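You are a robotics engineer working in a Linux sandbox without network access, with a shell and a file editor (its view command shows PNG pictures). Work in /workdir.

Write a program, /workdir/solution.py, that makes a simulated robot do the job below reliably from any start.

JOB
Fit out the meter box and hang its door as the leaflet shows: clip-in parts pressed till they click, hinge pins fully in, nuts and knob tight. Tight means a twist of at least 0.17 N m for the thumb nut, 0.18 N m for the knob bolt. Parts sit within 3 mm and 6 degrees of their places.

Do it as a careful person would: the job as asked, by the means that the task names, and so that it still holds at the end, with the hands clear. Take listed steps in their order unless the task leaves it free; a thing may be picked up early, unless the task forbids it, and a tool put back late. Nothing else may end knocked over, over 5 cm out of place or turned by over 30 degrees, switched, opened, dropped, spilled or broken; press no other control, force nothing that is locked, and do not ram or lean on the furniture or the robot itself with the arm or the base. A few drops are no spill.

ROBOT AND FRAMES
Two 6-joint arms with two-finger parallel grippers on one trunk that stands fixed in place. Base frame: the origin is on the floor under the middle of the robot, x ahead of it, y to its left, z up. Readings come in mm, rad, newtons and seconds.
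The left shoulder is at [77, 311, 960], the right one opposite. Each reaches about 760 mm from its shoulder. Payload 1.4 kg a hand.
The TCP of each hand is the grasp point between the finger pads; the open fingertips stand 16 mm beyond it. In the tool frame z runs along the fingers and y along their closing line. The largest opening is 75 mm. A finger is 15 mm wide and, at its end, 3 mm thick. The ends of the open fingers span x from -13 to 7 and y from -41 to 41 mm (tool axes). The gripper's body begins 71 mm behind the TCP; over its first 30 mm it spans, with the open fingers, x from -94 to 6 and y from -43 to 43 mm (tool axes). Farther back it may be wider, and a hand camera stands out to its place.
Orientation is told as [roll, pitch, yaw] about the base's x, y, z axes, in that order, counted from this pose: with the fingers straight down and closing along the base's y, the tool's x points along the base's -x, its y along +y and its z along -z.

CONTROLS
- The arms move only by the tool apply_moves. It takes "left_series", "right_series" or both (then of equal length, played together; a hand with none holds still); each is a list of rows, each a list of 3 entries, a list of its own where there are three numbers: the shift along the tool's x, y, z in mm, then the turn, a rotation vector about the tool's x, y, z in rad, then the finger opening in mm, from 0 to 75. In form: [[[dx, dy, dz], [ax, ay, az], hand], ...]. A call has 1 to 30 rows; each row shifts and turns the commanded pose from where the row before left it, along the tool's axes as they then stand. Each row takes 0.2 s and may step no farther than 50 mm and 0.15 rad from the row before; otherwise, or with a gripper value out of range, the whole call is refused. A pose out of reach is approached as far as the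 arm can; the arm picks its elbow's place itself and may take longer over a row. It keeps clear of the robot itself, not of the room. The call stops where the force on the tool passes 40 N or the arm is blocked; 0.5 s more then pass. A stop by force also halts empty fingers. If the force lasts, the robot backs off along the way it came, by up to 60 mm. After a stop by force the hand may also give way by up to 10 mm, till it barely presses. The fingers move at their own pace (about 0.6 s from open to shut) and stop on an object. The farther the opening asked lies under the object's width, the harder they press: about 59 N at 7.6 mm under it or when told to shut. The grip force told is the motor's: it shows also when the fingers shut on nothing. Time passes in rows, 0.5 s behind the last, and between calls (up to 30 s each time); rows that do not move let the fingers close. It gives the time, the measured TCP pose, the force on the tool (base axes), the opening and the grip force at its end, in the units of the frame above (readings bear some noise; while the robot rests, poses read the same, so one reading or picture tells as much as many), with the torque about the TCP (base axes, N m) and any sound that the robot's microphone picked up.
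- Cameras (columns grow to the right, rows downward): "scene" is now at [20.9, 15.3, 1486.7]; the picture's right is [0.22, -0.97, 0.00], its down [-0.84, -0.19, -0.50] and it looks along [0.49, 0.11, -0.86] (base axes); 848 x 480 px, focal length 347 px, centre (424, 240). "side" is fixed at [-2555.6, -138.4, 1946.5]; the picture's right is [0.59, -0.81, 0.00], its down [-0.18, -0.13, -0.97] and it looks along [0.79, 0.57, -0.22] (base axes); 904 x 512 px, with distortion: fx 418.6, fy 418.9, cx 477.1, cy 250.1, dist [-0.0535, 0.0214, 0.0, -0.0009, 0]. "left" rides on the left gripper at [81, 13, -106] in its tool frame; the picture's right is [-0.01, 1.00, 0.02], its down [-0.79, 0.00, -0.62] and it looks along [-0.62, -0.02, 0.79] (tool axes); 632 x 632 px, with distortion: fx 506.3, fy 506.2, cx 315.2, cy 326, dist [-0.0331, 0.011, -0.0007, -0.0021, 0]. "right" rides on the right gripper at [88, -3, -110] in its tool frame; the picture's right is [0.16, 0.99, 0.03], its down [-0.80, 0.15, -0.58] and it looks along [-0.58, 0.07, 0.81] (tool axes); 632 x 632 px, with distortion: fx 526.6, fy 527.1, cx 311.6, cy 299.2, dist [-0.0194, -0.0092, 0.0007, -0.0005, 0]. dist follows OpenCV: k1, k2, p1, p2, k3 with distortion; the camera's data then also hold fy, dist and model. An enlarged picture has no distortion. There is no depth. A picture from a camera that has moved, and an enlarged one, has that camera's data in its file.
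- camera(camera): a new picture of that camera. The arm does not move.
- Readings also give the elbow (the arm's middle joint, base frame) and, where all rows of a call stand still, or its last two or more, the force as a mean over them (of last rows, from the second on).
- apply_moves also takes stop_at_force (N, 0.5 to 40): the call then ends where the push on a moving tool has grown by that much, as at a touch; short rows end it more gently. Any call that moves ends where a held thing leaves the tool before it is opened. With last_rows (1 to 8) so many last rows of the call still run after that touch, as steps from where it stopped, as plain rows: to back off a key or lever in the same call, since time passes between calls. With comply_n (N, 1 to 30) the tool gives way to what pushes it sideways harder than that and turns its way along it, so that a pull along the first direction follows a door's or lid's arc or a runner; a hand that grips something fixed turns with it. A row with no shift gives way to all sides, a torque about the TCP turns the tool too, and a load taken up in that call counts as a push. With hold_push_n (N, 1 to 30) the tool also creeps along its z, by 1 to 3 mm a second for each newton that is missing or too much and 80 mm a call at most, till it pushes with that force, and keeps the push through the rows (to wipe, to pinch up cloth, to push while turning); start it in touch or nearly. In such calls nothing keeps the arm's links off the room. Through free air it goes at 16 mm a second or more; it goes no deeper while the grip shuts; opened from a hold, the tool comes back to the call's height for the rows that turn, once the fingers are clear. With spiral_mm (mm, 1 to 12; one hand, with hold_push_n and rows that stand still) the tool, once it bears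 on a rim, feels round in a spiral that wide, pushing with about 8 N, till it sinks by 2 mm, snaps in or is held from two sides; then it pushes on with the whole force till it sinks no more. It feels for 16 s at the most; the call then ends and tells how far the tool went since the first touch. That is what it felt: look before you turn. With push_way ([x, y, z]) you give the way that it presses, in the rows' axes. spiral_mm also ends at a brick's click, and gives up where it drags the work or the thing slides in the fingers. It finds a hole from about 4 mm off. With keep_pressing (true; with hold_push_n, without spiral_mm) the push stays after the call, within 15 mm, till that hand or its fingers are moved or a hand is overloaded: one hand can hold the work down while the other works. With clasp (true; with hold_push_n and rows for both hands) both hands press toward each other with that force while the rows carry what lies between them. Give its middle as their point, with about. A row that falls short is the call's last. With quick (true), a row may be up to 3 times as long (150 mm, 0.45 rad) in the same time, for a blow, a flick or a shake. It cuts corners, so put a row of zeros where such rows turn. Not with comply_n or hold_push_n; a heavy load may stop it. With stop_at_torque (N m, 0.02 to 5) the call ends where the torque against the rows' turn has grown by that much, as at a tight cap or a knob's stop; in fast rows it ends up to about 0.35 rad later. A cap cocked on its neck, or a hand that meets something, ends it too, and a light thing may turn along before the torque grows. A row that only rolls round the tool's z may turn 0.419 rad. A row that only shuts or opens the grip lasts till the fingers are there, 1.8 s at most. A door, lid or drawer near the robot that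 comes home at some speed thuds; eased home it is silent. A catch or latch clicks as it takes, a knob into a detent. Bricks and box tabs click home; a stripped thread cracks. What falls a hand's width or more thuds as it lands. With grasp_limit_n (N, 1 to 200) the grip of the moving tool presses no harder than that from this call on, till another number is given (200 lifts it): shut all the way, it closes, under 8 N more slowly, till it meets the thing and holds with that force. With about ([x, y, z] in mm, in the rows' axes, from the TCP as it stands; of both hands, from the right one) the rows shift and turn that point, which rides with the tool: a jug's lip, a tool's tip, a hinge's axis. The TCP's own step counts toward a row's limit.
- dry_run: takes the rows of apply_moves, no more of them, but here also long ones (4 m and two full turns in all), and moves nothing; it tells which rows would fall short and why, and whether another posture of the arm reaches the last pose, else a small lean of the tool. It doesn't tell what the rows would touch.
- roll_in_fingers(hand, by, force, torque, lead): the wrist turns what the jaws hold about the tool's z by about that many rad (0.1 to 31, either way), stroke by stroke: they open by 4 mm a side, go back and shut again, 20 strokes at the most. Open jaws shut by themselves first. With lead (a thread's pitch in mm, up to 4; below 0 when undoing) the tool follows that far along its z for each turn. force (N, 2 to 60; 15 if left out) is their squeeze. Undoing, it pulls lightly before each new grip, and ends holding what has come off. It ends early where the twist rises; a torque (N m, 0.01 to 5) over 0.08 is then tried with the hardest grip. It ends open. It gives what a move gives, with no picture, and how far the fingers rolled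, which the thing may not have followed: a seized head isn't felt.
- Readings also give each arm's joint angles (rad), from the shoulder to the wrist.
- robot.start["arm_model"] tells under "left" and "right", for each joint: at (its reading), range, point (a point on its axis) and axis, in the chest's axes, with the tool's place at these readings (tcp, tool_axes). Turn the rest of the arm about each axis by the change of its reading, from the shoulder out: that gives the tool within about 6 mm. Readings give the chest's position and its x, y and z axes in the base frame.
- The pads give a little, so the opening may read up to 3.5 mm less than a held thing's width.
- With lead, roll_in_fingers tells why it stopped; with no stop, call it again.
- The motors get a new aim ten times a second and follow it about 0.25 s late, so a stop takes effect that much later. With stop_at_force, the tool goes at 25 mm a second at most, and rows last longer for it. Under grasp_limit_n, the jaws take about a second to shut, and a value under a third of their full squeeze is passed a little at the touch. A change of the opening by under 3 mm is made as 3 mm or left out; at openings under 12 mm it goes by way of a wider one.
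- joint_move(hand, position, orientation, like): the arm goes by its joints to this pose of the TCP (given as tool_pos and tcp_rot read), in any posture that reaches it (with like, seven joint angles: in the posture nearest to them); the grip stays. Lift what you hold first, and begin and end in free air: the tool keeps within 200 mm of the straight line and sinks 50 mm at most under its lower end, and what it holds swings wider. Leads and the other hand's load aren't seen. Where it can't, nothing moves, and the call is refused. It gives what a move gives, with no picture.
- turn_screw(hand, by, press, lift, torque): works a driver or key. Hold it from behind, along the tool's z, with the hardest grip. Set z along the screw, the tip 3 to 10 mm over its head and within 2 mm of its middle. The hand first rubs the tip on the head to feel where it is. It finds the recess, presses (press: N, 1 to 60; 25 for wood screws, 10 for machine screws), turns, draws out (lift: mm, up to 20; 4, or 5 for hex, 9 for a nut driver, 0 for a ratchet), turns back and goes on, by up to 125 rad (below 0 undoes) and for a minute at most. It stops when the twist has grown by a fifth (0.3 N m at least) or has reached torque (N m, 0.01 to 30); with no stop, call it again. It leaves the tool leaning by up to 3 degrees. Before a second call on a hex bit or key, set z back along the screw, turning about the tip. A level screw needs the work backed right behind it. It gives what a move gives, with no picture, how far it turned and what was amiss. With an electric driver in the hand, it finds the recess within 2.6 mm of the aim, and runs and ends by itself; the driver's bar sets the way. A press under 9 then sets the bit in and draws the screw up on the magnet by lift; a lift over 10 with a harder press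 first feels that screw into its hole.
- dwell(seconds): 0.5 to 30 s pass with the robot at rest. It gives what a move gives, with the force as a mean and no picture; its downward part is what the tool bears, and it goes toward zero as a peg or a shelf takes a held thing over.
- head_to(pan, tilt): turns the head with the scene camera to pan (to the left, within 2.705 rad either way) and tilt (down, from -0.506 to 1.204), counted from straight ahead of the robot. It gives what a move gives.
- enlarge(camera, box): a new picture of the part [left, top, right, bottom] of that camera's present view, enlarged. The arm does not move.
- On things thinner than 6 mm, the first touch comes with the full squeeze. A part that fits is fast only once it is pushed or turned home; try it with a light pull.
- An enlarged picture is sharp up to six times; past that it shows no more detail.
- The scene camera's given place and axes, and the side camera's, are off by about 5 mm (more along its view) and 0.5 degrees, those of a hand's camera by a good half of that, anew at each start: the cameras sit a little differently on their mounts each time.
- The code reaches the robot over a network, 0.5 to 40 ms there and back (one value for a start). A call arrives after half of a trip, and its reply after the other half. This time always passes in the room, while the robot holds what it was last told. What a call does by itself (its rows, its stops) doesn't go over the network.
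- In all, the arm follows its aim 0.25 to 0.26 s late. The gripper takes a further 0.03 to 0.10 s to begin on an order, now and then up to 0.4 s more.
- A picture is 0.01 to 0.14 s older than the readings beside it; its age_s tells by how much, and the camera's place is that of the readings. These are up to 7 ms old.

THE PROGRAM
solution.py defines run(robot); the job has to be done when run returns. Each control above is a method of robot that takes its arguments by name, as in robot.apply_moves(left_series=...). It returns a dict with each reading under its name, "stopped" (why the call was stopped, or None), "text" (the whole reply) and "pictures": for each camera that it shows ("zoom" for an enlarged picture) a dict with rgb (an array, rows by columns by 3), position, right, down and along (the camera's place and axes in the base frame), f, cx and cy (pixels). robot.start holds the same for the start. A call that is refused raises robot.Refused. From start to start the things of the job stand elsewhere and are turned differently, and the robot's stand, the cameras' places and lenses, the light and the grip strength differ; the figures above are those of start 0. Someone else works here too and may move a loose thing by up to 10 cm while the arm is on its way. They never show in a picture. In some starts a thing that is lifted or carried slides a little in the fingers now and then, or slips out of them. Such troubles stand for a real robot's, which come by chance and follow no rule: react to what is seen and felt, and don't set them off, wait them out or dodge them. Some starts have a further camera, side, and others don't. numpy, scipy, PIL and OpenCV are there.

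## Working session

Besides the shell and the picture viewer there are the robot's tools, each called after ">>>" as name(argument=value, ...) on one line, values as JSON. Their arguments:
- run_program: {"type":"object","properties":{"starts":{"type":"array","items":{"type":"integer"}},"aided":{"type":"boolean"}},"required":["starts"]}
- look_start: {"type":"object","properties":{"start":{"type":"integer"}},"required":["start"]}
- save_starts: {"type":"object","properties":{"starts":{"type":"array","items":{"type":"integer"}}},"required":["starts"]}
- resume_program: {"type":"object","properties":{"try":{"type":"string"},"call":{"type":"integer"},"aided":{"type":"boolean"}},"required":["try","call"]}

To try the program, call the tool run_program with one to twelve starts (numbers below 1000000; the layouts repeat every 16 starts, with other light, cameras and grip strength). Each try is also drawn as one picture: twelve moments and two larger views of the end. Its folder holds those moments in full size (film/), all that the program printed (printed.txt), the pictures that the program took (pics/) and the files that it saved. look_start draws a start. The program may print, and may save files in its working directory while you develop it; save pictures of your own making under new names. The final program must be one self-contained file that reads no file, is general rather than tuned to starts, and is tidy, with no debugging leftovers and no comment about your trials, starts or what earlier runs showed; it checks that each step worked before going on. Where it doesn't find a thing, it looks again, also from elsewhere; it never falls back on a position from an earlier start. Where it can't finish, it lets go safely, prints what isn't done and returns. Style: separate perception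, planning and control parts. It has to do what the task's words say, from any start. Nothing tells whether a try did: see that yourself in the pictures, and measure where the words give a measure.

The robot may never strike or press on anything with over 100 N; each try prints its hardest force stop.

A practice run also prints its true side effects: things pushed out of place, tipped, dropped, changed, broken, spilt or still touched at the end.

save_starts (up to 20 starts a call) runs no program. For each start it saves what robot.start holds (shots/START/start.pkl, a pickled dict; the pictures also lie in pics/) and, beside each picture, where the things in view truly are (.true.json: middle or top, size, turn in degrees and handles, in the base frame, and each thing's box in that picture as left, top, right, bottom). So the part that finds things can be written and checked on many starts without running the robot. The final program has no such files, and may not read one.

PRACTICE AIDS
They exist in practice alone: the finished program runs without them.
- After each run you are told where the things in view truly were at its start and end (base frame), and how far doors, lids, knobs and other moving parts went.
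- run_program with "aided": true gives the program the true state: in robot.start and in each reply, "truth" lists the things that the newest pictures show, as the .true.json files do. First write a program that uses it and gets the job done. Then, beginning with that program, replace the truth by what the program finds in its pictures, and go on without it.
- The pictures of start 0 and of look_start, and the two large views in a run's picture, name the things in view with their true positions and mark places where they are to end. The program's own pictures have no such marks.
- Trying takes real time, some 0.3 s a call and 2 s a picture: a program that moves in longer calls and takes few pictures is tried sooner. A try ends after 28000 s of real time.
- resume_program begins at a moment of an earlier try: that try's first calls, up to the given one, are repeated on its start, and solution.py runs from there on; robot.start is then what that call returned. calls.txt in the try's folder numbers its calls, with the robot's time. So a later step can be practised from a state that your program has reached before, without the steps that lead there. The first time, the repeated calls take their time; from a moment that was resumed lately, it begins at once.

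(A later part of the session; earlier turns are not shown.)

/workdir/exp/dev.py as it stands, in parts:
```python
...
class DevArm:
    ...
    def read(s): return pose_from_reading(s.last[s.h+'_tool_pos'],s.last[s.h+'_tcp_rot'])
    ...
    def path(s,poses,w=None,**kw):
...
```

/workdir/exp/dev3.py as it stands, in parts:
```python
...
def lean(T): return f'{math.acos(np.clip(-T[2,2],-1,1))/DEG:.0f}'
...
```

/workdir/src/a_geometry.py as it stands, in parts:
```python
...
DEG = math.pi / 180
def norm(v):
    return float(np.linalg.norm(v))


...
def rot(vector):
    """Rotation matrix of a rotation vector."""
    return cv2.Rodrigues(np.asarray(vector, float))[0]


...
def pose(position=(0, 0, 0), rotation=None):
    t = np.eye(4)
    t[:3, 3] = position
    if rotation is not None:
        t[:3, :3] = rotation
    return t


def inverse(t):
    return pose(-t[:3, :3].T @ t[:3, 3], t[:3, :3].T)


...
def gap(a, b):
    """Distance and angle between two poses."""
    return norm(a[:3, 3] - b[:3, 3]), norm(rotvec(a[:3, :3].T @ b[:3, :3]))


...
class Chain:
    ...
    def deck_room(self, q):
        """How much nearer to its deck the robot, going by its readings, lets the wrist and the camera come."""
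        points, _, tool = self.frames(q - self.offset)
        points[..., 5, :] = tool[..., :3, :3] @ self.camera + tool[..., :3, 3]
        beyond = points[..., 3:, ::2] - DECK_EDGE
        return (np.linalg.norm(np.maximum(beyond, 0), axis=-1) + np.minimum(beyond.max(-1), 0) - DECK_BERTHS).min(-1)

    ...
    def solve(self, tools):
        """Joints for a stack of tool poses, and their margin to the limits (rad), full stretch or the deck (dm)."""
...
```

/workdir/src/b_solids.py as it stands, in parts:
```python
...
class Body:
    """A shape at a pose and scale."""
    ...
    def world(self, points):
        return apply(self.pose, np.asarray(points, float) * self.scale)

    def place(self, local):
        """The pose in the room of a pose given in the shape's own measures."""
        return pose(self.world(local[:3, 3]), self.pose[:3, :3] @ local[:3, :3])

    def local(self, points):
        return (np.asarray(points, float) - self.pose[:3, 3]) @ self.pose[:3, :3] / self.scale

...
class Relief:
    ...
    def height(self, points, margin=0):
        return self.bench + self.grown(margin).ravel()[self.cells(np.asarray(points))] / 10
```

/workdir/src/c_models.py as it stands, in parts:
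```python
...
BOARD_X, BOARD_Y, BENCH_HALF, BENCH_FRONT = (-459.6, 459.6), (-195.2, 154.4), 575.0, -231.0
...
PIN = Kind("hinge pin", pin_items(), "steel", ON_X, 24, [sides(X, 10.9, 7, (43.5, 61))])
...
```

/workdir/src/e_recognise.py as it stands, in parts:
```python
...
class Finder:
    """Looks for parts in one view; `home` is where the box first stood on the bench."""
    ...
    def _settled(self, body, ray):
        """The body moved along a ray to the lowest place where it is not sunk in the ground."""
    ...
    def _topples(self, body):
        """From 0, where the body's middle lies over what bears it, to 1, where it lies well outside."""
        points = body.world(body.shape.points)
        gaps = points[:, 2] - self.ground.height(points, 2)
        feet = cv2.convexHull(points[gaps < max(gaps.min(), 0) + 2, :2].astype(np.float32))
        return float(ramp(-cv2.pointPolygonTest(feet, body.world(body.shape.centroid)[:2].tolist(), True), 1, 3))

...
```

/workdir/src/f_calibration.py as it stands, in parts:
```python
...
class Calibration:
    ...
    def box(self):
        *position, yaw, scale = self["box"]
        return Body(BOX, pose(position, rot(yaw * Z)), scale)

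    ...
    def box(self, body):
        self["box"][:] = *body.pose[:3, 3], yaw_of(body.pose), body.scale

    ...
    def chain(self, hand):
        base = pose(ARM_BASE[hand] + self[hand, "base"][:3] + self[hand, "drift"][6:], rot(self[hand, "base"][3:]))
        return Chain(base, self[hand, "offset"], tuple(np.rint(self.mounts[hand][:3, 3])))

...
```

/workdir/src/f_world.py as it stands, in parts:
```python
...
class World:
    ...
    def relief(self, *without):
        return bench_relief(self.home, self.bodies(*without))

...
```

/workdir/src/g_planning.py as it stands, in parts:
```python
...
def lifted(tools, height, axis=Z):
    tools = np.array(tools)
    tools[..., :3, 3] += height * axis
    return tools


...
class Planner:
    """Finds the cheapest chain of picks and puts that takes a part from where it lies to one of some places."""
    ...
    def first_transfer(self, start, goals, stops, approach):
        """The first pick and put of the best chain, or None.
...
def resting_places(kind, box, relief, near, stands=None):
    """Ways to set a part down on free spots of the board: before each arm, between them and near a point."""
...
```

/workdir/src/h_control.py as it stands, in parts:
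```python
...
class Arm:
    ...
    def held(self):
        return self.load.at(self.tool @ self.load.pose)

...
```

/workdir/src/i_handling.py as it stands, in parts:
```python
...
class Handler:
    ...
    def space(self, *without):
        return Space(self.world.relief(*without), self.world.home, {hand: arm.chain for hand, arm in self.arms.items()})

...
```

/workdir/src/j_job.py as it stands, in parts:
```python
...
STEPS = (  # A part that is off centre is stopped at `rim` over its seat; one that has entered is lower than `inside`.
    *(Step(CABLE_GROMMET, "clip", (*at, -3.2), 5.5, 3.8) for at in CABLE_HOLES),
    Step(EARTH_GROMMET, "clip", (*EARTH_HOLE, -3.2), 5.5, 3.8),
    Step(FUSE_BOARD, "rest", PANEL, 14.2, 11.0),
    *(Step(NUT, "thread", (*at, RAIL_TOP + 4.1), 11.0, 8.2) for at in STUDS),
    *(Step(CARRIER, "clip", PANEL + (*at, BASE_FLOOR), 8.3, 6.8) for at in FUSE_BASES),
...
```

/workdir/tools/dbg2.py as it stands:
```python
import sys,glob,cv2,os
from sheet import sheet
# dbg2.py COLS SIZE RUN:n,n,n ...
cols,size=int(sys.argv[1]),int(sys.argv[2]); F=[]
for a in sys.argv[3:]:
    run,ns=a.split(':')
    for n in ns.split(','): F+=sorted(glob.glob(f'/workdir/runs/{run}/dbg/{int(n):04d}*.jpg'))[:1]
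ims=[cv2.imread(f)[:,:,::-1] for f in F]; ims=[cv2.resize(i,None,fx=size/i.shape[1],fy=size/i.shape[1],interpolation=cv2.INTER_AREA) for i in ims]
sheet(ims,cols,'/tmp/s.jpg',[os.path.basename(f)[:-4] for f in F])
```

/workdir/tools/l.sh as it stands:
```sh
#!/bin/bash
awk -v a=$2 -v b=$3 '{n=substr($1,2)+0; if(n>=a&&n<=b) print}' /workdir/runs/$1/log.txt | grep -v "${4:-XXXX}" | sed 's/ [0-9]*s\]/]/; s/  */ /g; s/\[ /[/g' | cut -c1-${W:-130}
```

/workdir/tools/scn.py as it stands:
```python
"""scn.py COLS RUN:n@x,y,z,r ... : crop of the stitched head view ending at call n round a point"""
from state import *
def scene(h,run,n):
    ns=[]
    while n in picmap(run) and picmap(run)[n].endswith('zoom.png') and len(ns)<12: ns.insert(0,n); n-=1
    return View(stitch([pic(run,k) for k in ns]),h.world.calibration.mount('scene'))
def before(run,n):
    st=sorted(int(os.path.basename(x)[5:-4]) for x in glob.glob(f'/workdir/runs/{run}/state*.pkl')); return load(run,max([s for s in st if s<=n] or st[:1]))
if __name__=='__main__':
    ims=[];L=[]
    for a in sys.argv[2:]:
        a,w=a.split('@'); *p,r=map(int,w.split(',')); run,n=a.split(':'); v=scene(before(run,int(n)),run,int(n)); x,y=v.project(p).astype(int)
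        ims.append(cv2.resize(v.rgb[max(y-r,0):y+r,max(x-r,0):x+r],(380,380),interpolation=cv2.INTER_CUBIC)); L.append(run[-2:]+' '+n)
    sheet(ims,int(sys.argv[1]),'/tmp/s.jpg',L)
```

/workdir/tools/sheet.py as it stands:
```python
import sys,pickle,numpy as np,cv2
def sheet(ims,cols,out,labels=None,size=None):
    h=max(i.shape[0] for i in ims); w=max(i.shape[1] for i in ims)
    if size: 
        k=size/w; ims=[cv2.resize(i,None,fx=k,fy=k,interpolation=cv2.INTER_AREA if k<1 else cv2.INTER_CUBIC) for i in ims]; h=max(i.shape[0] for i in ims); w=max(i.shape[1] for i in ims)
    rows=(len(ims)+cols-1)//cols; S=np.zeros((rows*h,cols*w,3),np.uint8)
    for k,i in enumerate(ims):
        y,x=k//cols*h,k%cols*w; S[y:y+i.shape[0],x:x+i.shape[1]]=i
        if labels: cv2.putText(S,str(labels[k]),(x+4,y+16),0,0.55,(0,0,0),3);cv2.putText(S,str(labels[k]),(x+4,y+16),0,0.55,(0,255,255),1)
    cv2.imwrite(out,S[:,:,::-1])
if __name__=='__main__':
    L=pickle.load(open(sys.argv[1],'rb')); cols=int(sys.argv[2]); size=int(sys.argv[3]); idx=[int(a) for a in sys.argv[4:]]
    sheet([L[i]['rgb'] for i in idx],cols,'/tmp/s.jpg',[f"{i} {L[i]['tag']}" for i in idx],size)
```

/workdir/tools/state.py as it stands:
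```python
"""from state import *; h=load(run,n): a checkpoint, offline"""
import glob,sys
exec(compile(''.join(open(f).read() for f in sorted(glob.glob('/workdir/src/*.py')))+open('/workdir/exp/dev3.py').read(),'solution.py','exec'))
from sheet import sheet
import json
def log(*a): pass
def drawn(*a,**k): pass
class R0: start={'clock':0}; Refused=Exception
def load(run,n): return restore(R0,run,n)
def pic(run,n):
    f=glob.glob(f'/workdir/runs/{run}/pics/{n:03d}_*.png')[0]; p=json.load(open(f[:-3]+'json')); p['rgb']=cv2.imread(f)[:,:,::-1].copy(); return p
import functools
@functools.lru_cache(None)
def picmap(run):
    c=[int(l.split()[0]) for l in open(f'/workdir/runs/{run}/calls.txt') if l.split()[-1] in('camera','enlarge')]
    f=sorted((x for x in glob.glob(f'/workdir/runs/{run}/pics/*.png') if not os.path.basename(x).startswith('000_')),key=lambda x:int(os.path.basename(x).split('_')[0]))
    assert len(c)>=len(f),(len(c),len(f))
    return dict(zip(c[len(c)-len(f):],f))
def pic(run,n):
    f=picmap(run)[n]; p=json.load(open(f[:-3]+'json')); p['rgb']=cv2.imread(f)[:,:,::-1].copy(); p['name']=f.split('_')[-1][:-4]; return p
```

```bash
cd /workdir/tools; export OMP_NUM_THREADS=1; cat > d_drop.py <<'EOF'
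"""d_drop.py RUN N: share of random landings for which no grasp is found"""
from state import *
run=sys.argv[1]; N=int(sys.argv[2]); rng=np.random.default_rng(1)
cps=[int(l[1:].split()[0]) for l in open(f'/workdir/runs/{run}/log.txt') if 'CHECKPOINT' in l][1:-2]
for n,step in zip(cps,STEPS):
    kind=step.kind
    if kind.large: continue
    h=load(run,n); w=h.world; box=w.box; seat=box.place(pose(step.seat,step.turn))
    part=min((p for p in w.parts if p.kind is kind and not p.fitted),key=lambda p:gap(p.body.pose,seat)[0])
    f=Finder.__new__(Finder); f.ground=w.relief(part); start=part.body.middle; space=h.space(part); bad=[]; t=time.time(); k=0; inside=0
    while k<N:
        at=start+(seat[:3,3]-start)*rng.uniform(0,1)+rng.normal(0,20,3); at[2]=box.pose[2,3]+75
        rest=kind.rests[rng.integers(len(kind.rests))]
        b=f._settled(Body(kind.shape,pose(at,rot(Z*rng.uniform(0,7))@rest),box.scale),-Z)
        pts=b.world(b.shape.points); gaps=pts[:,2]-f.ground.height(pts,0)
        if f._topples(b)>0 or gaps.min()<-1 or box.local(b.middle)[1]<BOARD_Y[0]: continue
        k+=1; l=box.local(b.middle); inside+=abs(l[0])<130 and abs(l[1])<100
        planner=Planner(kind,box.scale,space); approach=(step.rim*box.scale+18)*box.pose[:3,:3]@step.turn[:,2]
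        ok=any(planner.first_transfer(b.pose,[seat],resting_places(kind,box,space.relief,b.middle,st),approach) for st in (kind.stands,kind.rests))
        if not ok: bad.append(f'({l[0]:.0f},{l[1]:.0f},{l[2]:.0f}|{b.pose[2,2]:.0f})')
    print(n,kind.name,f'{len(bad)}/{N} in box {inside}',*bad,f'{time.time()-t:.0f}s',flush=True)
EOF
timeout 570 python3 d_drop.py 051_start63 20
```

```text
160 cable grommet 1/20 in box 9 (-74,-113,1|0) 22s
178 cable grommet 0/20 in box 6 24s
200 earth grommet 1/20 in box 6 (-26,-84,11|1) 24s
249 thumb nut 2/20 in box 14 (-63,-76,10|-1) (-71,-88,10|-1) 19s
385 thumb nut 2/20 in box 9 (118,-65,14|0) (146,-15,-1|0) 21s
525 fuse carrier 2/20 in box 11 (58,-57,9|0) (27,-55,9|0) 34s
576 fuse carrier 1/20 in box 6 (172,-75,-5|0) 21s
621 fuse carrier 0/20 in box 0 34s
669 neutral link 11/20 in box 4 (47,-80,10|0) (181,-87,-2|-1) (165,-51,-2|-1) (208,-98,-2|-1) (264,-147,-2|-1) (349,-134,-2|-1) (244,-154,-2|-1) (221,-120,-2|-1) (89,-36,22|-1) (197,-118,-2|-1) (208,-98,-2|-1) 7s
694 main switch 0/20 in box 4 13s
755 electric meter 3/20 in box 1 (160,2,14|0) (194,-72,14|0) (55,64,75|0) 4s
778 terminal cover 0/20 in box 3 8s
830 hinge pin 0/20 in box 3 10s
860 hinge pin 0/20 in box 10 11s
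928 knob bolt 0/20 in box 10 8s
1049 sight window 14/20 in box 15 (-163,-155,-5|-1) (-171,-133,-5|-1) (-83,29,69|-1) (-68,-10,69|-1) (-24,36,69|-1) (-198,-146,-5|-1) (-98,-14,69|-1) (-92,-19,69|-1) (-102,-31,69|-1) (-57,29,69|-1) (-71,1,69|-1) (-123,-35,69|-1) (-70,-22,69|-1) (-113,-7,69|-1) 4s
```

```bash
cd /workdir/tools; export OMP_NUM_THREADS=1; X='sight\|load \|home\|part \|jig\|SAVED\|survey'; W=120; export W; ./l.sh 051_start49 872 883 "$X"; echo; ./l.sh 051_start61 196 241 "$X"; echo;  ./l.sh 051_start61 1208 1218 "$X"; echo; ./l.sh 051_start64 710 719 "$X"; echo; ./l.sh 051_start52 992 1001 "$X"
```

```text
[875] pick fuse carrier right 10.3 reads 9.4 lean 30 grip 51.1 tip [-0.1 0.3 20.3] plan [0. 0. 22.5]
[877] off [0.9 -0.5 16.4] [-0.6 -0.2 -0.1] lean 30
[879] off [0.1 1.7 15.5] [0.1 0.2 -0.6] lean 31
[881] off [0.3 -1.1 5.7] [-0. -0.2 0.2] lean 30
[881] misfit 5.7 [0.3 -1.1]
[882] push 10 [0.2 -0.8 4.7] [-2.9, 0.4, 12.8]
[883] NOTE heard: snap | stopped in row 3 (right hand): the force on the tool passed its limit at 40 N (the readings are
[883] TROUBLE stopped in row 3 (right hand): the force on the tool passed its limit at 40 N (the readings are from
[883] after the stop); the commanded pose is now the measured one carry_out:2564 fit:2594 clip_in:2648 press:2639 glide:

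[199] CHECKPOINT pulled 410s real 49s cpu
[204] NOTE stopped in row 4 (left hand): the force on the tool passed its limit at 45 N (the readings are from after the
[204] TROUBLE stopped in row 4 (left hand): the force on the tool passed its limit at 45 N (the readings are from 
[238] pick cable grommet left 24.5 reads 23.6 lean 21 grip 52.2 tip [-0.9 -0.3 8.7] plan [0. 0. 9.3]
[241] off [1.8 1.4 15.9] [5.3 -1.7 0.1] lean 26
[241] TROUBLE a pose is out of reach
[241] persist:2522 carry_out:2564 fit:2594 clip_in:2645 offers:2623 glide:2126 line:2109 waypoint:2104 

[1210] pick case door left 9.5 reads 11.4 lean 8 grip 52.3 tip [2.5 -11.3 24.2] plan [1.3 -11.4 25.5]
[1213] off [-0.9 1.3 17.8] [0.2 0.2 0.3] lean 7
[1215] off [-0.5 0.1 16.9] [0.2 0. 0. ] lean 8
[1217] off [0.4 0.7 1. ] [0.1 -0. 0. ] lean 8
[1217] misfit 1.3 [0.4 0.7]
[1218] NOTE stopped in row 4 (left hand): the force on the tool passed its limit at 40 N (the readings are from after th
[1218] TROUBLE stopped in row 4 (left hand): the force on the tool passed its limit at 40 N (the readings are from 
[1218] after the stop); the commanded pose is now the measured one persist:2522 carry_out:2564 fit:2594 bed_down:2672 gl

[711] pick fuse carrier left 10.4 reads 9.4 lean 29 grip 58.5 tip [-0.1 1.2 21. ] plan [0. 0. 22.6]
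[713] off [-0.5 -3.3 12.8] [-0.6 0.5 -0.5] lean 28
[715] off [-0.5 1.2 14.7] [-0.1 -0.1 0.2] lean 28
[717] off [0.2 -0.5 5.2] [-0.1 0.2 -0.1] lean 29
[717] misfit 5.3 [-0.3 0.4]
[718] push 10 [-0.4 -2.1 4.1] [1.0, -0.4, 14.1]
[719] NOTE heard: snap | stopped in row 4 (left hand): the force on the tool passed its limit at 40 N (the readings are 
[719] TROUBLE stopped in row 4 (left hand): the force on the tool passed its limit at 40 N (the readings are from 
[719] after the stop); the commanded pose is now the measured one carry_out:2564 fit:2594 clip_in:2648 press:2639 glide:

[996] pick hinge pin left 10.6 reads 8.7 lean 10 grip 55.3 tip [0.2 -0.3 52.8] plan [0. 0. 51.]
[998] off [0.4 -0.5 27.4] [0.1 -0.1 -0.4] lean 8
[1000] NOTE stopped in row 1 (left hand): the force on the tool passed its limit at 40 N (the readings are from after th
[1001] TROUBLE stopped in row 1 (left hand): the force on the tool passed its limit at 40 N (the readings are from 
[1001] after the stop); the commanded pose is now the measured one persist:2522 carry_out:2564 fit:2587 fetch:2577 bring
```

```bash
cd /workdir/tools; export OMP_NUM_THREADS=1; X='sight\|load \|home\|part \|jig\|SAVED\|survey\|misfit'; W=110; export W; ./l.sh 051_start58 300 640 "$X" | sed 's/persist.*fit:[0-9]*//' | awk '/ off /{printf "%s ", $0; next} {print}' | sed 's/ off / /g; s/\] \[[^]]*\] lean [0-9]* /] /g' | cut -c1-600
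```

```text
[310] pick earth grommet right 19.4 reads 17.8 lean 1 grip 50.0 tip [-0.7 0.3 4.5] plan [0. 0. 5.]
[313] [1.4 -0.6 27.1] [331] pick earth grommet left 19.4 reads 17.8 lean 1 grip 49.7 tip [-0.1 -0.5 7. ] plan [0. 0. 9.]
[334] [0.4 1.1 28.6] [334] TROUBLE a pose is out of reach
[334]  clip_in:2645 offers:2623 glide:2126 line:2109 waypoint:2104 
[356] recheck hinge pin [395. 417. 769.] 0.45 0.42 n115 [0.3 -2. -0.1] [-0.2 -7.4 -2.1]
[365] pick earth grommet right 19.4 reads 18.0 lean 45 grip 49.7 tip [-1. -1.1 9.2] plan [-1. -1. 7.6]
[368] [0.5 -1.7 25.6] [393] pick earth grommet left 19.4 reads 17.9 lean 8 grip 50.0 tip [-0.1 0.2 10.3] plan [-0. 0. 9.]
[396] [1.9 3.5 14.2] [396] TROUBLE a pose is out of reach
[396]  clip_in:2645 offers:2623 glide:2126 line:2109 waypoint:2104 
[416] recheck hinge pin [395. 417. 769.] 0.45 0.42 n118 [0.5 -1.9 -0.1] [-1.6 6.4 -2.8]
[427] pick earth grommet left 19.4 reads 17.5 lean 22 grip 49.9 tip [0.7 0.1 8.4] plan [0. 0. 9.]
[430] [-1.8 0.4 17.4] [432] [-0.9 -0.2 10.7] [434] [-0.2 0.6 4.8] [435] push 10 [1. -0.6 4.8] [0.9, -0.4, 15.3]
[436] push 16 [0.8 -1.8 4.4] [0.5, -0.2, 19.9]
[437] push 22 [-0.7 -1.2 2.9] [-0.8, -1.4, 25.0]
[438] push 6 [0.5 -0.6 4.3] [-2.2, -0.5, 11.7]
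[439] [-0.1 0.8 4.6] [441] [-2.1 -3.5 7.7] [443] [-0.1 0.1 4.6] [444] push 10 [0.5 0. 4.4] [-2.0, 0.6, 14.4]
[445] push 16 [0.7 -0.8 4.5] [-1.6, 1.2, 19.9]
[446] push 22 [-1. -1. 3.3] [-1.9, 0.4, 25.5]
[447] push 6 [0.3 0.1 4.4] [-1.3, 0.5, 9.6]
[448] [-0.3 0.4 4.5] [450] [0.1 -2.8 8.6] [452] [1.7 -0.6 4.5] [454] [0.9 -2.7 9.6] [456] TROUBLE the earth grommet has slipped in the fingers
[488] pick earth grommet left 19.4 reads 17.8 lean 1 grip 49.9 tip [1.3 -0.9 5.7] plan [0. 0. 7.]
[491] [0. 0.8 30.2] [491] TROUBLE a pose is out of reach
[491]  clip_in:2645 offers:2623 glide:2126 line:2109 waypoint:2104 
[512] recheck earth grommet [383. 212. 759.] 0.2 0.22 n160 [3.4 -4.1 0. ] [0.6 -2. 3.3]
[512] find earth grommet [(0.59, array([389., 206., 759.]))]
[523] pick earth grommet left 19.4 reads 17.8 lean 43 grip 49.8 tip [2.3 -0.1 8.5] plan [1.4 -0. 7.6]
[526] [-0.8 -1.1 26.5] [539] pick earth grommet left 19.4 reads 17.8 lean 7 grip 50.8 tip [0. 0.2 8. ] plan [-0. -0. 9.]
[542] [4. 4.5 14. ] [542] TROUBLE a pose is out of reach
[542]  clip_in:2645 offers:2623 glide:2126 line:2109 waypoint:2104 
[572] TROUBLE the fingers shut to 0.0 mm on the 19.4 mm of the earth grommet
[572] run:2751 <lambda>:2842  fetch:2577 bring:2410 pick:2260 
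[586] recheck earth grommet [399. 30. 756.] 0.47 0.48 n132 [3.3 -1.5 0.1] [1.7 -3.2 -2.5]
[586] find earth grommet [(0.66, array([406., 29., 757.]))]
[595] pick earth grommet right 19.4 reads 17.7 lean 46 grip 50.1 tip [-0.3 -0.2 10.9] plan [0. 0. 9.]
[598] [-1.2 1.3 28.2] [614] pick earth grommet right 19.4 reads 17.8 lean 16 grip 49.2 tip [4.8 2.7 9. ] plan [3.3 1.9 8. ]
[617] [1.5 -0.2 27.6] [638] pick earth grommet left 19.4 reads 17.9 lean 45 grip 49.8 tip [0.3 0.4 8.4] plan [-0. 0. 9.]
```

```bash
cd /workdir/tools; export OMP_NUM_THREADS=1; cat > /tmp/a.py <<'EOF'
from state import *
for run,n,k in (('051_start58',334,2),('051_start58',396,2),('051_start58',491,2),('051_start58',542,2),('051_start61',241,0),('050_start38',283,1),('050_start53',199,0),('050_start42',922,9),('051_start59',869,8)):
    h=load(run,n); arm=next((a for a in h.arms.values() if a.part),None)
    if not arm: print(run,n,'no load'); continue
    step=STEPS[k]; box=h.world.box; seat=box.place(pose(step.seat))
    places=seat@arm.part.kind.alike; place=min(places,key=lambda p:gap(p,arm.held.pose)[1])
    tool=place@inverse(arm.load.pose); q,m=arm.chain.solve([tool,lifted(tool,12),lifted(tool,24)])
    print(run,n,arm.part.kind.name,arm.hand,'tcp',tool[:3,3].round(),'q',(q[1]/DEG).round(),'m',m,'deck %.0f'%arm.chain.deck_room(q[1]),'off',(arm.chain.offset/DEG).round(1),lean(tool))
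EOF
PYTHONPATH=. python3 /tmp/a.py; W=200 ./l.sh 051_start61 199 222;  python3 dbg2.py 3 420 051_start61:201,203,204
```

```text
[199] survey missing []
[199] CHECKPOINT pulled 410s real 49s cpu
[202] sight 0.64 n386 [-1.3 0.5 -1.2] [0. 0.3 -0.1]
[202] part cable grommet 0.72 n170 [0.3 -0.7 0.9] [-1.5 2.7 -0.7]
[202] part cable grommet 0.83 n179 [-0.8 -0.4 -0. ] [-1.3 -1.1 0. ]
[202] part earth grommet 0.79 n94 [0.4 -0.6 0.2] [-0.3 -0.5 -0.1]
[204] NOTE stopped in row 4 (left hand): the force on the tool passed its limit at 45 N (the readings are from after the stop); the commanded pose is now the measured one
[204] TROUBLE stopped in row 4 (left hand): the force on the tool passed its limit at 45 N (the readings are from 
[204] after the stop); the commanded pose is now the measured one bring:2410 pick:2257 straddle:2276 home_in:2131 glide:2126 follow:2123 drive:2174 
[204] SAVED 424s real 50s cpu
[215] jig 0.61 n1200 [0.3 0.2 0. ] [0. 0. 0.] [481.85 139.83 764.94 -1.65 0.95]Traceback (most recent call last):
  File "/tmp/a.py", line 1, in <module>
    from state import *
  File "/workdir/tools/state.py", line 3, in <module>
    exec(compile(''.join(open(f).read() for f in sorted(glob.glob('/workdir/src/*.py')))+open('/workdir/exp/dev3.py').read(),'solution.py','exec'))
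    ~~~~^^^^^^^^^^^^^^^^^^^^^^^^^^^^^^^^^^^^^^^^^^^^^^^^^^^^^^^^^^^^^^^^^^^^^^^^^^^^^^^^^^^^^^^^^^^^^^^^^^^^^^^^^^^^^^^^^^^^^^^^^^^^^^^^^^^^^^^^^^^
  File "solution.py", line 16, in <module>
    f=sorted((x for x in glob.glob(f'/workdir/runs/{run}/pics/*.png') if not os.path.basename(x).startswith('000_')),key=lambda x:int(os.path.basename(x).split('_')[0]))
    ^^^^^^
ModuleNotFoundError: No module named 'cv2'
Traceback (most recent call last):
  File "/workdir/tools/dbg2.py", line 9, in <module>
    sheet(ims,cols,'/tmp/s.jpg',[os.path.basename(f)[:-4] for f in F])
    ~~~~~^^^^^^^^^^^^^^^^^^^^^^^^^^^^^^^^^^^^^^^^^^^^^^^^^^^^^^^^^^^^^
  File "/workdir/tools/sheet.py", line 3, in sheet
    h=max(i.shape[0] for i in ims); w=max(i.shape[1] for i in ims)
ValueError: max() iterable argument is empty
```

```bash
cd /workdir/tools; export OMP_NUM_THREADS=1; PYTHONPATH=.:$PYTHONPATH python3 /tmp/a.py; python3 dbg2.py 2 560 051_start61:202 051_start58:571,570,569,568 ; ls ../runs/051_start58/dbg | grep "^05[56]\|^057"
```

```text
051_start58 334 earth grommet left tcp [474. 111. 778.] q [-13.  88.  14. 100.  23. -44.] m [-0.19 -0.22 -0.24] deck 257 off [1.4 0.6 0.  2.3 1.2 0.1] 31
051_start58 396 earth grommet left tcp [475. 109. 782.] q [-17.  87.  14. 101.  15. -34.] m [-0.26 -0.27 -0.28] deck 234 off [ 1.5  0.7 -0.   2.3  1.2  0.1] 25
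051_start58 491 earth grommet left tcp [474. 110. 777.] q [-13.  89.  14. 101.  23. -43.] m [-0.2  -0.22 -0.25] deck 256 off [ 1.5  0.8 -0.1  2.4  1.1  0.1] 32
051_start58 542 earth grommet left tcp [476. 109. 779.] q [-16.  88.  14. 103.  17. -32.] m [-0.39 -0.39 -0.4 ] deck 232 off [ 1.5  0.8 -0.1  2.4  1.1  0.1] 29
051_start61 241 cable grommet left tcp [431. 221. 785.] q [-21.  71.  48.  89. -14.  25.] m [ 0.   -0.02 -0.05] deck 256 off [ 1.4  0.7 -0.1  3.   2.9  0.2] 31
050_start38 283 cable grommet right tcp [465. -39. 789.] q [30. 78. 21. 83. -1. 29.] m [ 0.02  0.   -0.02] deck 208 off [-1.1  1.6 -0.2  4.  -1.1 -2.9] 2
050_start53 199 cable grommet left tcp [425. 173. 783.] q [-22.  88.  14. 108.  -3.   6.] m [-0.33 -0.35 -0.37] deck 233 off [ 0.4  0.4  0.8 -0.2  2.1 -0.4] 29
050_start42 922 neutral link right tcp [529.  45. 798.] q [37. 79. 18. 60. 10. 24.] m [ 0.01 -0.01 -0.03] deck 212 off [ 0.4  0.3  1.2 -4.6 -1.5 -2.1] 26
051_start59 869 no load
0564_survey.jpg
0567_part_earth_grommet.jpg
0567_part_fuse_carrier.jpg
0567_part_thumb_nut.jpg
0571_part_earth_grommet.jpg
```

View /tmp/s.jpg

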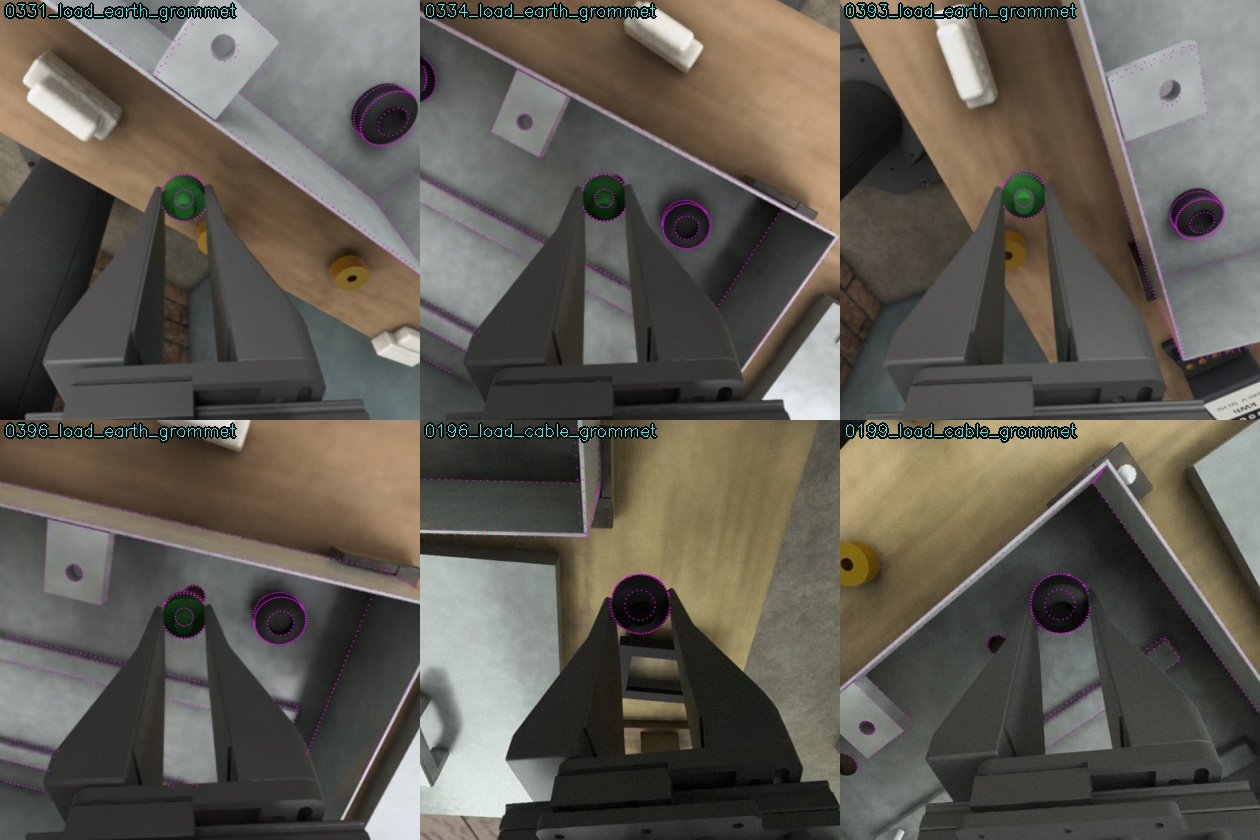

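```bash
cd /workdir/tools; export OMP_NUM_THREADS=1; W=130 ./l.sh 051_start58 325 334 'SAVED\|persist'; W=130 ./l.sh 051_start58 390 396 'SAVED\|persist'; W=130 ./l.sh 050_start53 192 199 'SAVED\|persist'; python3 dbg2.py 3 420 051_start58:331,334,393,396 050_start53:196,199
```

```text
[325] sight 0.59 n384 [-1.2 -3.1 0.3] [-0.5 -0. -0.1]
[325] part earth grommet 0.70 n130 [-0.4 2.7 -0.8] [-0.1 -0.2 -1.2]
[325] part fuse carrier 0.52 n210 [0.2 0.5 0.2] [0.6 1. -0.8]
[325] part thumb nut 0.69 n81 [0.5 1.4 -0.2] [-0.2 -0.8 -2.2]
[327] home [1.2 0.9 -0.3]
[328] sight 0.57 n297 [0.3 0.6 0.7] [-0. 0.2 0.1]
[328] part earth grommet 0.67 n130 [0.1 -0.1 -0.8] [-0.2 -0.1 -1.4]
[331] load 0.57 n90 [2.6 2.1 0.1] [-20.4 20.8 0.3] w 17.8
[331] pick earth grommet left 19.4 reads 17.8 lean 1 grip 49.7 tip [-0.1 -0.5 7. ] plan [0. 0. 9.]
[334] sight 0.71 n500 [1.2 -1.6 2.2] [-0.2 0. -0.2]
[334] load 0.54 n98 [-0.4 0.2 0.5] [1.3 -2.1 0.2] w 17.8
[334] off [0.4 1.1 28.6] [7.5 -2.8 0.2] lean 26
[334] TROUBLE a pose is out of reach
[390] sight 0.67 n393 [-0.3 -0.4 -0. ] [-0. 0. -0.1]
[390] part earth grommet 0.69 n130 [-0.1 -0.3 -0.6] [-0.3 -0.1 0.8]
[393] load 0.57 n98 [0.9 2.3 0.9] [-17.9 4.7 0.1] w 17.9
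[393] pick earth grommet left 19.4 reads 17.9 lean 8 grip 50.0 tip [-0.1 0.2 10.3] plan [-0. 0. 9.]
[396] sight 0.63 n500 [-0.4 -0.9 0.8] [0.1 0.2 0. ]
[396] load 0.50 n102 [-2.3 -0.1 3.2] [2.2 -6.5 0.8] w 17.9
[396] off [1.9 3.5 14.2] [10.4 -4.2 -0.1] lean 17
[396] TROUBLE a pose is out of reach
[192] home [-1. -0.4 -0.7]
[193] sight 0.57 n113 [-0.3 -0.8 0. ] [0. -0.1 -0.3]
[193] part cable grommet 0.70 n176 [-0. -0.4 0.7] [-0.9 0.2 -0.6]
[196] load 0.65 n147 [0.7 -4.1 2. ] [26. 5.7 -0.5] w 24.6
[196] pick cable grommet left 25.2 reads 24.6 lean 1 grip 50.4 tip [0.2 0.3 4.6] plan [0. 0. 9.6]
[199] sight 0.65 n338 [-1. -0.7 1.4] [-0. 0.3 0.1]
[199] load 0.68 n134 [-0.1 0.1 0.3] [-1. -1.8 -0.1] w 24.6
[199] off [1.7 -0.4 14.1] [9.1 -4.1 -0.1] lean 19
[199] TROUBLE a pose is out of reach
```

View /tmp/s.jpg

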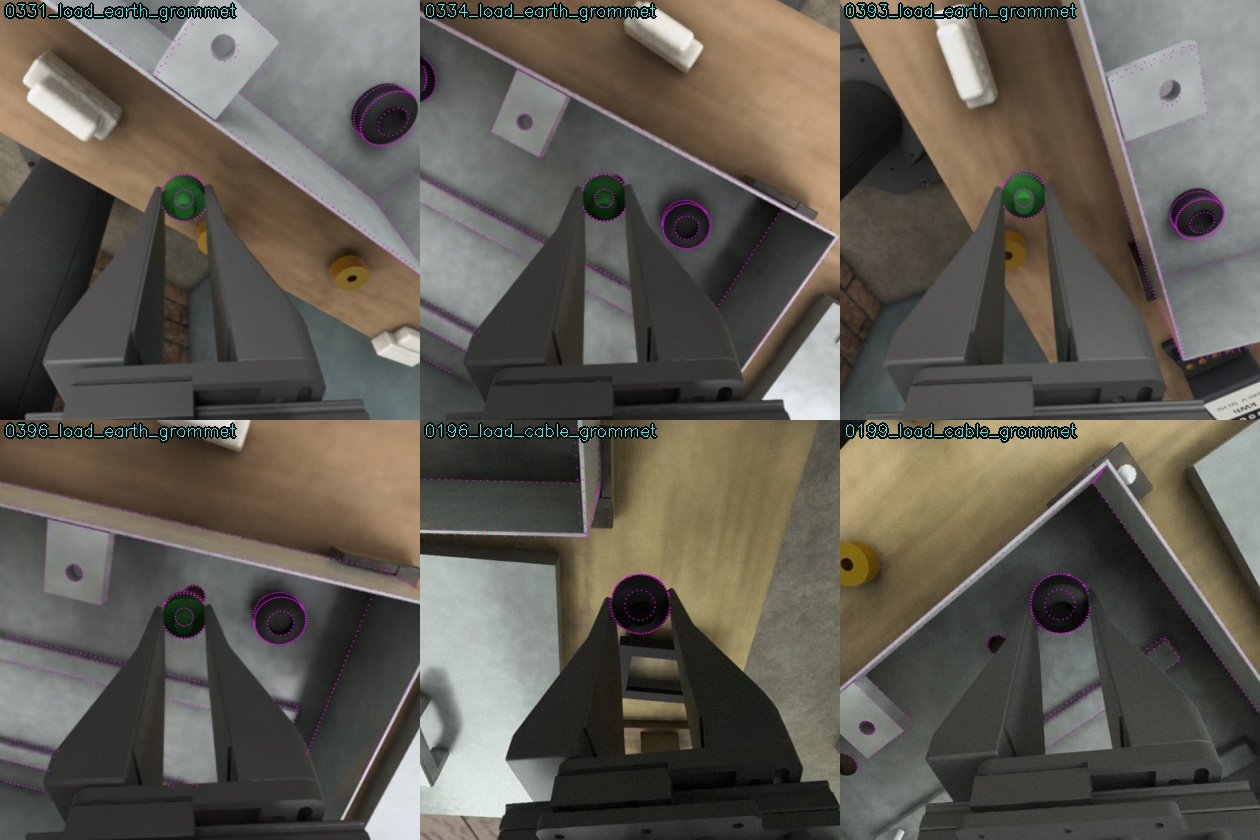

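```bash
cd /workdir/tools; export OMP_NUM_THREADS=1; cat tr.py; grep -n "def hview" -A14 b_pin5.py; cat > b_flip.py <<'EOF'
"""orientation believed at the checkpoints 'bearings' and 'pulled' against the truth"""
from state import *
def truths(run):
    f=open(f'/workdir/runs/{run}/truth.pkl','rb'); T=[]
    try:
        while 1: T.append(pickle.load(f))
    except EOFError: return T
if __name__=='__main__':
  for d in sorted(sum([glob.glob(f'/workdir/runs/{g}*') for g in sys.argv[1:]],[])):
    run=os.path.basename(d); T=truths(run); out=[]
    for n in [int(l[1:].split()[0]) for l in open(d+'/log.txt') if 'CHECKPOINT bear' in l or 'CHECKPOINT pull' in l]:
        h=load(run,n); ts=[t for m,tt in T if n-14<m<=n for t in tt]
        for p in h.world.parts:
            c=[t for t in ts if t['name']==p.kind.name]
            if not p.body or not c or p.kind is PIN: continue
            t=min(c,key=lambda t:norm(t['centre']-p.body.middle))
            if norm(t['centre']-p.body.middle)>25: continue
            b=math.acos(np.clip(p.body.pose[2,2],-1,1))/DEG
            if abs(b-t['tilt'])>25: out.append(f"{n}:{p.kind.name} {b:.0f}/{t['tilt']:.0f}!")
            elif b>120: out.append(f"{n}:{p.kind.name[:7]} ok")
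    print(run,*out)
EOF
python3 b_flip.py 048 049 050 051
```

```text
"""tr.py RUN name lo hi: truth changes"""
import pickle,sys
f=open(f'/workdir/runs/{sys.argv[1]}/truth.pkl','rb'); last=None
try:
    while 1:
        n,t=pickle.load(f)
        if int(sys.argv[3])<=n<=int(sys.argv[4]):
            c=[([round(v) for v in x['centre']],round(x['yaw']),round(x['tilt'])) for x in t if sys.argv[2] in x['name']]
            if c and c!=last: print(n,c); last=c
except EOFError: pass
2:def hview(h,run,n,spot):
3-    p=pic(run,n); arm=h.arms[p['name']]; read=camera_pose(p)@inverse(h.calibration.mounts[arm.hand]); arm.command=read; arm.note_pose(read)
4-    v=View(p,arm.tool@h.calibration.mount(arm.hand)); v.blockers=[Body(gripper_shape(26),arm.tool)]; h.world.sight(arm,v,spot); return arm,v
5-if __name__=='__main__':
6-  ims=[];L=[]
7-  for run,st,ns,xy in [('047_start30',357,(354,357,380,384),(464,232,757)),('047_start32',422,(422,441,443,445),(373,-179,764))]:
8-    for n in ns:
9-        h=load(run,st); w=h.world; arm,v=hview(h,run,n,np.array(xy,float)); part=[p for p in w.parts if p.kind is PIN and not p.body]; part[0].blanks=[]
10-        t=time.process_time(); f=w.finder(v,arm.hand); ground=w.relief(*(p for p in w.parts if not(p.fitted or p.kind.large)))
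11-        g=f.find(PIN,part,w.bodies(),ground)[0]; t=time.process_time()-t; part[0].body=g.body; w.sight_part(arm,v,part[0])
12-        print(run,n,round(g.score,2),g.body.middle.round(),g.body.pose[:3,2].round(2),f'{t:.1f}s',fs())
13-        im=v.rgb.copy()
14-        for u in EdgeSet(v,[part[0].body],[],np.zeros(3),999).pixels: cv2.circle(im,tuple((u*16).astype(int)),6,(255,0,255),-1,cv2.LINE_AA,4)
15-        x,y=np.clip(v.project(xy),130,500).astype(int); ims.append(cv2.resize(im[y-130:y+130,x-130:x+130],(380,380))); L.append(str(n))
16-  sheet(ims,4,'/tmp/s.jpg',L)
048_start43
048_start46
048_start47
048_start48
049_start33
049_start34 50:cable grommet 13/90! 191:earth grommet 1/44!
049_start35
049_start36
050_start38
050_start39
050_start40
050_start41 51:thumb n ok
050_start42 46:earth g ok
050_start44
050_start45
050_start53
051_start49
051_start52
051_start58 47:earth g ok 232:earth grommet 0/180!
051_start59
051_start61
051_start62
051_start63
051_start64
```

```bash
cd /workdir/tools; export OMP_NUM_THREADS=1; python3 tr.py 051_start58 earth 40 340; W=130 ./l.sh 051_start58 46 232 'SAVED\|persist' | grep "earth"; echo; python3 tr.py 050_start53 cable 185 225;  python3 tr.py 051_start61 cable 199 245; echo; python3 tr.py 049_start34 earth 40 250
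```

```text
40 [([425, 312, 744], -2, 180)]
119 [([426, 313, 744], -2, 180)]
120 [([426, 314, 773], -2, 180)]
122 [([548, 96, 861], -79, 114)]
123 [([535, -56, 786], -92, 92)]
125 [([537, -55, 760], -91, 91)]
126 [([537, -54, 759], -90, 90)]
134 [([539, -109, 760], 92, 90)]
141 [([539, -110, 760], 91, 90)]
142 [([538, -110, 787], 91, 90)]
144 [([544, -277, 830], 47, 180)]
145 [([543, -278, 785], 47, 180)]
147 [([540, -279, 758], 47, 179)]
148 [([540, -279, 757], 47, 180)]
201 [([531, -280, 757], 49, 180)]
204 [([530, -280, 757], 49, 180)]
205 [([483, -287, 757], 49, 180)]
206 [([423, -290, 757], 45, 180)]
207 [([400, -292, 757], 46, 180)]
308 [([400, -292, 758], 46, 179)]
309 [([400, -292, 784], 46, 179)]
311 [([395, 24, 797], 154, 179)]
312 [([395, 24, 785], 154, 179)]
314 [([394, 24, 758], 154, 179)]
315 [([394, 24, 757], 154, 180)]
330 [([394, 25, 784], 154, 180)]
332 [([432, 88, 828], -66, 157)]
333 [([468, 102, 798], -38, 154)]
335 [([469, 102, 833], -38, 155)]
336 [([399, 23, 806], -51, 120)]
337 [([399, 24, 786], -51, 120)]
338 [([398, 26, 762], -51, 120)]
339 [([392, 24, 759], -64, 90)]
[47] find earth grommet [(0.58, array([422., 316., 744.]))]
[49] part earth grommet 0.00 n0 [0. 0. 0.] [0. 0. 0.]
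[96] part earth grommet 0.64 n88 [-0.6 -0.8 0.5] [0.7 0.7 0.6]
[110] part earth grommet 0.00 n0 [0. 0. 0.] [0. 0. 0.]
[114] part earth grommet 0.61 n135 [1. 1.3 -0.1] [0.8 -0. 0.2]
[118] part earth grommet 0.61 n130 [-0.1 -0.2 0.7] [0.4 -0.3 -0.7]
[121] pick earth grommet left 19.4 reads 17.8 lean 29 grip 48.9 tip [-0.6 -0.9 9.6] plan [0. 0. 9.]
[129] part earth grommet 0.61 n127 [-1.2 2. 0.1] [0. 1.4 0.9]
[135] part earth grommet 0.07 n163 [8.3 0.1 0.8] [-0. 0.2 0.4]
[135] find earth grommet [(0.67, array([547., -103., 759.]))]
[135] NO ROOM earth grommet
[137] part earth grommet 0.76 n126 [-1.5 -0.6 0.4] [0.3 1.8 -0.2]
[140] part earth grommet 0.78 n100 [-0.9 -0.1 0. ] [0.1 -0.2 2.5]
[143] pick earth grommet right 19.4 reads 17.6 lean 51 grip 50.0 tip [2.3 0.1 7.7] plan [1.2 -0. 7.4]
[151] part earth grommet 0.71 n112 [-0.4 -0.4 -0.8] [0.6 -0.3 0.1]

185 [([315, -103, 765], -162, 0), ([368, 263, 765], 16, 0)]
194 [([315, -103, 765], -162, 0), ([368, 263, 765], 17, 1)]
195 [([315, -103, 765], -162, 0), ([367, 263, 794], 17, 1)]
197 [([315, -103, 765], -162, 0), ([422, 179, 838], -110, 14)]
198 [([315, -103, 765], -162, 0), ([420, 176, 791], -114, 19)]
200 [([315, -103, 765], -162, 0), ([420, 176, 824], -113, 15)]
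201 [([315, -103, 765], -162, 0), ([345, 46, 811], 140, 29)]
202 [([315, -103, 765], -162, 0), ([344, 47, 789], 140, 29)]
203 [([315, -103, 765], -162, 0), ([343, 47, 767], 140, 29)]
204 [([315, -103, 765], -162, 0), ([346, 51, 765], 144, 0)]
199 [([368, 221, 762], 126, 0), ([329, 292, 762], 135, 0)]
236 [([369, 221, 762], 126, 0), ([329, 292, 762], 135, 0)]
237 [([368, 221, 790], 126, 1), ([329, 292, 762], 135, 0)]
239 [([434, 226, 796], -149, 7), ([329, 292, 762], 135, 0)]
240 [([431, 228, 790], -148, 7), ([329, 292, 762], 135, 0)]
242 [([431, 228, 826], -148, 7), ([329, 292, 762], 135, 0)]
243 [([355, 241, 831], -62, 80), ([329, 292, 762], 135, 0)]
244 [([354, 241, 793], -62, 80), ([329, 292, 762], 135, 0)]
245 [([354, 243, 767], -61, 81), ([329, 292, 762], 135, 0)]

40 [([354, 59, 748], -165, 0)]
103 [([356, 59, 749], -169, 45)]
104 [([351, 56, 749], -171, 44)]
106 [([350, 55, 749], -172, 45)]
107 [([350, 55, 775], -171, 45)]
109 [([367, -23, 805], 36, 59)]
110 [([418, -37, 788], -25, 54)]
112 [([420, -35, 768], -25, 57)]
113 [([418, -31, 763], -26, 45)]
160 [([417, -31, 763], -25, 45)]
161 [([395, -32, 763], -25, 45)]
162 [([388, -34, 763], -24, 45)]
166 [([349, -33, 763], -19, 44)]
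167 [([349, -33, 763], -17, 44)]
248 [([352, -35, 765], -70, 90)]
249 [([354, -34, 765], -58, 80)]
250 [([352, -35, 765], -71, 90)]
```

```bash
cd /workdir/tools; export OMP_NUM_THREADS=1; cat > b_piv.py <<'EOF'
from b_flip import *
for d in sorted(sum([glob.glob(f'/workdir/runs/{g}*') for g in sys.argv[1:]],[])):
    run=os.path.basename(d); L=open(d+'/log.txt').read().split('\n'); kind=None; T=None
    for i,l in enumerate(L[:-1]):
        first=' pick ' in L[i+1]
        if first: kind=' '.join(L[i+1].split()[3:5])
        if ' load ' in l:
            n=int(l[1:].split()[0]); t,r=[np.array(x.split(),float) for x in re.findall(r'\[([^\]]*)\]',l)[1:3]]; s=float(l.split()[3])
            if norm(r)>12 and s>.45 and first:
                T=T or truths(run); f=lambda m:[(t['centre'][2],t['tilt']) for t in max((x for x in T if x[0]<=m),key=lambda x:x[0])[1] if t['name']==kind]
                print(run,n,kind,s,t,round(norm(r)),L[i+1].split('tip')[1],'truth',[x for x in f(n-3) if x not in f(n)],[x for x in f(n) if x not in f(n-3)])
EOF
python3 b_piv.py 047 048 049 050 051 | sed 's/  */ /g' | cut -c1-190
```

```text
047_start20 122 cable grommet 0.69 [-3. 0.5 0.6] 15 [-2.8 -0.3 5.4] plan [-1. 0. 5.7] truth [(756.0, 44)] [(785.0, 43)]
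047_start23 116 cable grommet 0.68 [ 1. -3.3 1.3] 25 [0.2 0.1 5.4] plan [0. 0. 5.] truth [(743.0, 0)] [(772.0, 0)]
048_start47 183 cable grommet 0.69 [-1.9 -3.8 0.7] 24 [-0. -0.1 8.1] plan [0. 0. 9.7] truth [(767.0, 0)] [(794.0, 0)]
049_start34 63 cable grommet 0.73 [-3.2 -0.4 0.2] 14 [-1. -0.4 7.4] plan [-0.5 -0.1 7.4] truth [(750.0, 43)] [(777.0, 43)]
049_start35 200 cable grommet 0.7 [-0.7 -3.4 0.6] 26 [0.2 0.9 6.5] plan [0. 0. 7.2] truth [(754.0, 0)] [(781.0, 0)]
049_start36 107 cable grommet 0.63 [-2.5 0.3 0.7] 13 [-2.6 -0.1 5.3] plan [-1. 0. 5.6] truth [(756.0, 44)] [(783.0, 43)]
050_start39 121 cable grommet 0.69 [ 1.4 -2.3 -0.8] 27 [ 0.7 -0.8 5.3] plan [0. 0. 5.1] truth [(743.0, 0)] [(770.0, 0)]
050_start40 61 earth grommet 0.54 [-3.4 -0.6 0.9] 14 [-1.6 -0.5 8.7] plan [-0.5 -0.1 7.7] truth [(742.0, 48)] [(771.0, 47)]
050_start53 196 cable grommet 0.65 [ 0.7 -4.1 2. ] 27 [0.2 0.3 4.6] plan [0. 0. 9.6] truth [] [(794.0, 1)]
051_start49 85 fuse carrier 0.46 [0.1 0.7 2.5] 13 [ 3.6 -0. 19.4] plan [ 0. -0. 22.5] truth [] [(781.0, 89)]
051_start49 290 cable grommet 0.7 [-1.1 -5.3 0.7] 28 [-1.8 1.4 10. ] plan [0. 0. 9.1] truth [(757.0, 0)] [(785.0, 1)]
051_start52 119 cable grommet 0.69 [-2.2 0.4 -0.2] 15 [-1.3 0.1 5.5] plan [-1. 0.3 5.7] truth [(756.0, 44)] [(784.0, 43)]
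051_start58 264 cable grommet 0.68 [ 0.1 -2.5 0.1] 27 [-0. -1.8 5.1] plan [0. 0. 5.] truth [(757.0, 0)] [(785.0, 0)]
051_start58 331 earth grommet 0.57 [2.6 2.1 0.1] 29 [-0.1 -0.5 7. ] plan [0. 0. 9.] truth [(757.0, 180)] [(784.0, 180)]
051_start58 393 earth grommet 0.57 [0.9 2.3 0.9] 19 [-0.1 0.2 10.3] plan [-0. 0. 9.] truth [(757.0, 180)] [(785.0, 180)]
051_start58 488 earth grommet 0.57 [1.1 2.7 0.6] 29 [ 1.3 -0.9 5.7] plan [0. 0. 7.] truth [(757.0, 180)] [(784.0, 180)]
051_start58 539 earth grommet 0.66 [2.5 2.1 1.4] 22 [0. 0.2 8. ] plan [-0. -0. 9.] truth [(757.0, 180)] [(785.0, 180)]
051_start59 288 cable grommet 0.68 [-1.8 -3.7 0.7] 26 [-0.6 0. 7.6] plan [0. 0. 9.2] truth [(768.0, 0)] [(796.0, 0)]
```

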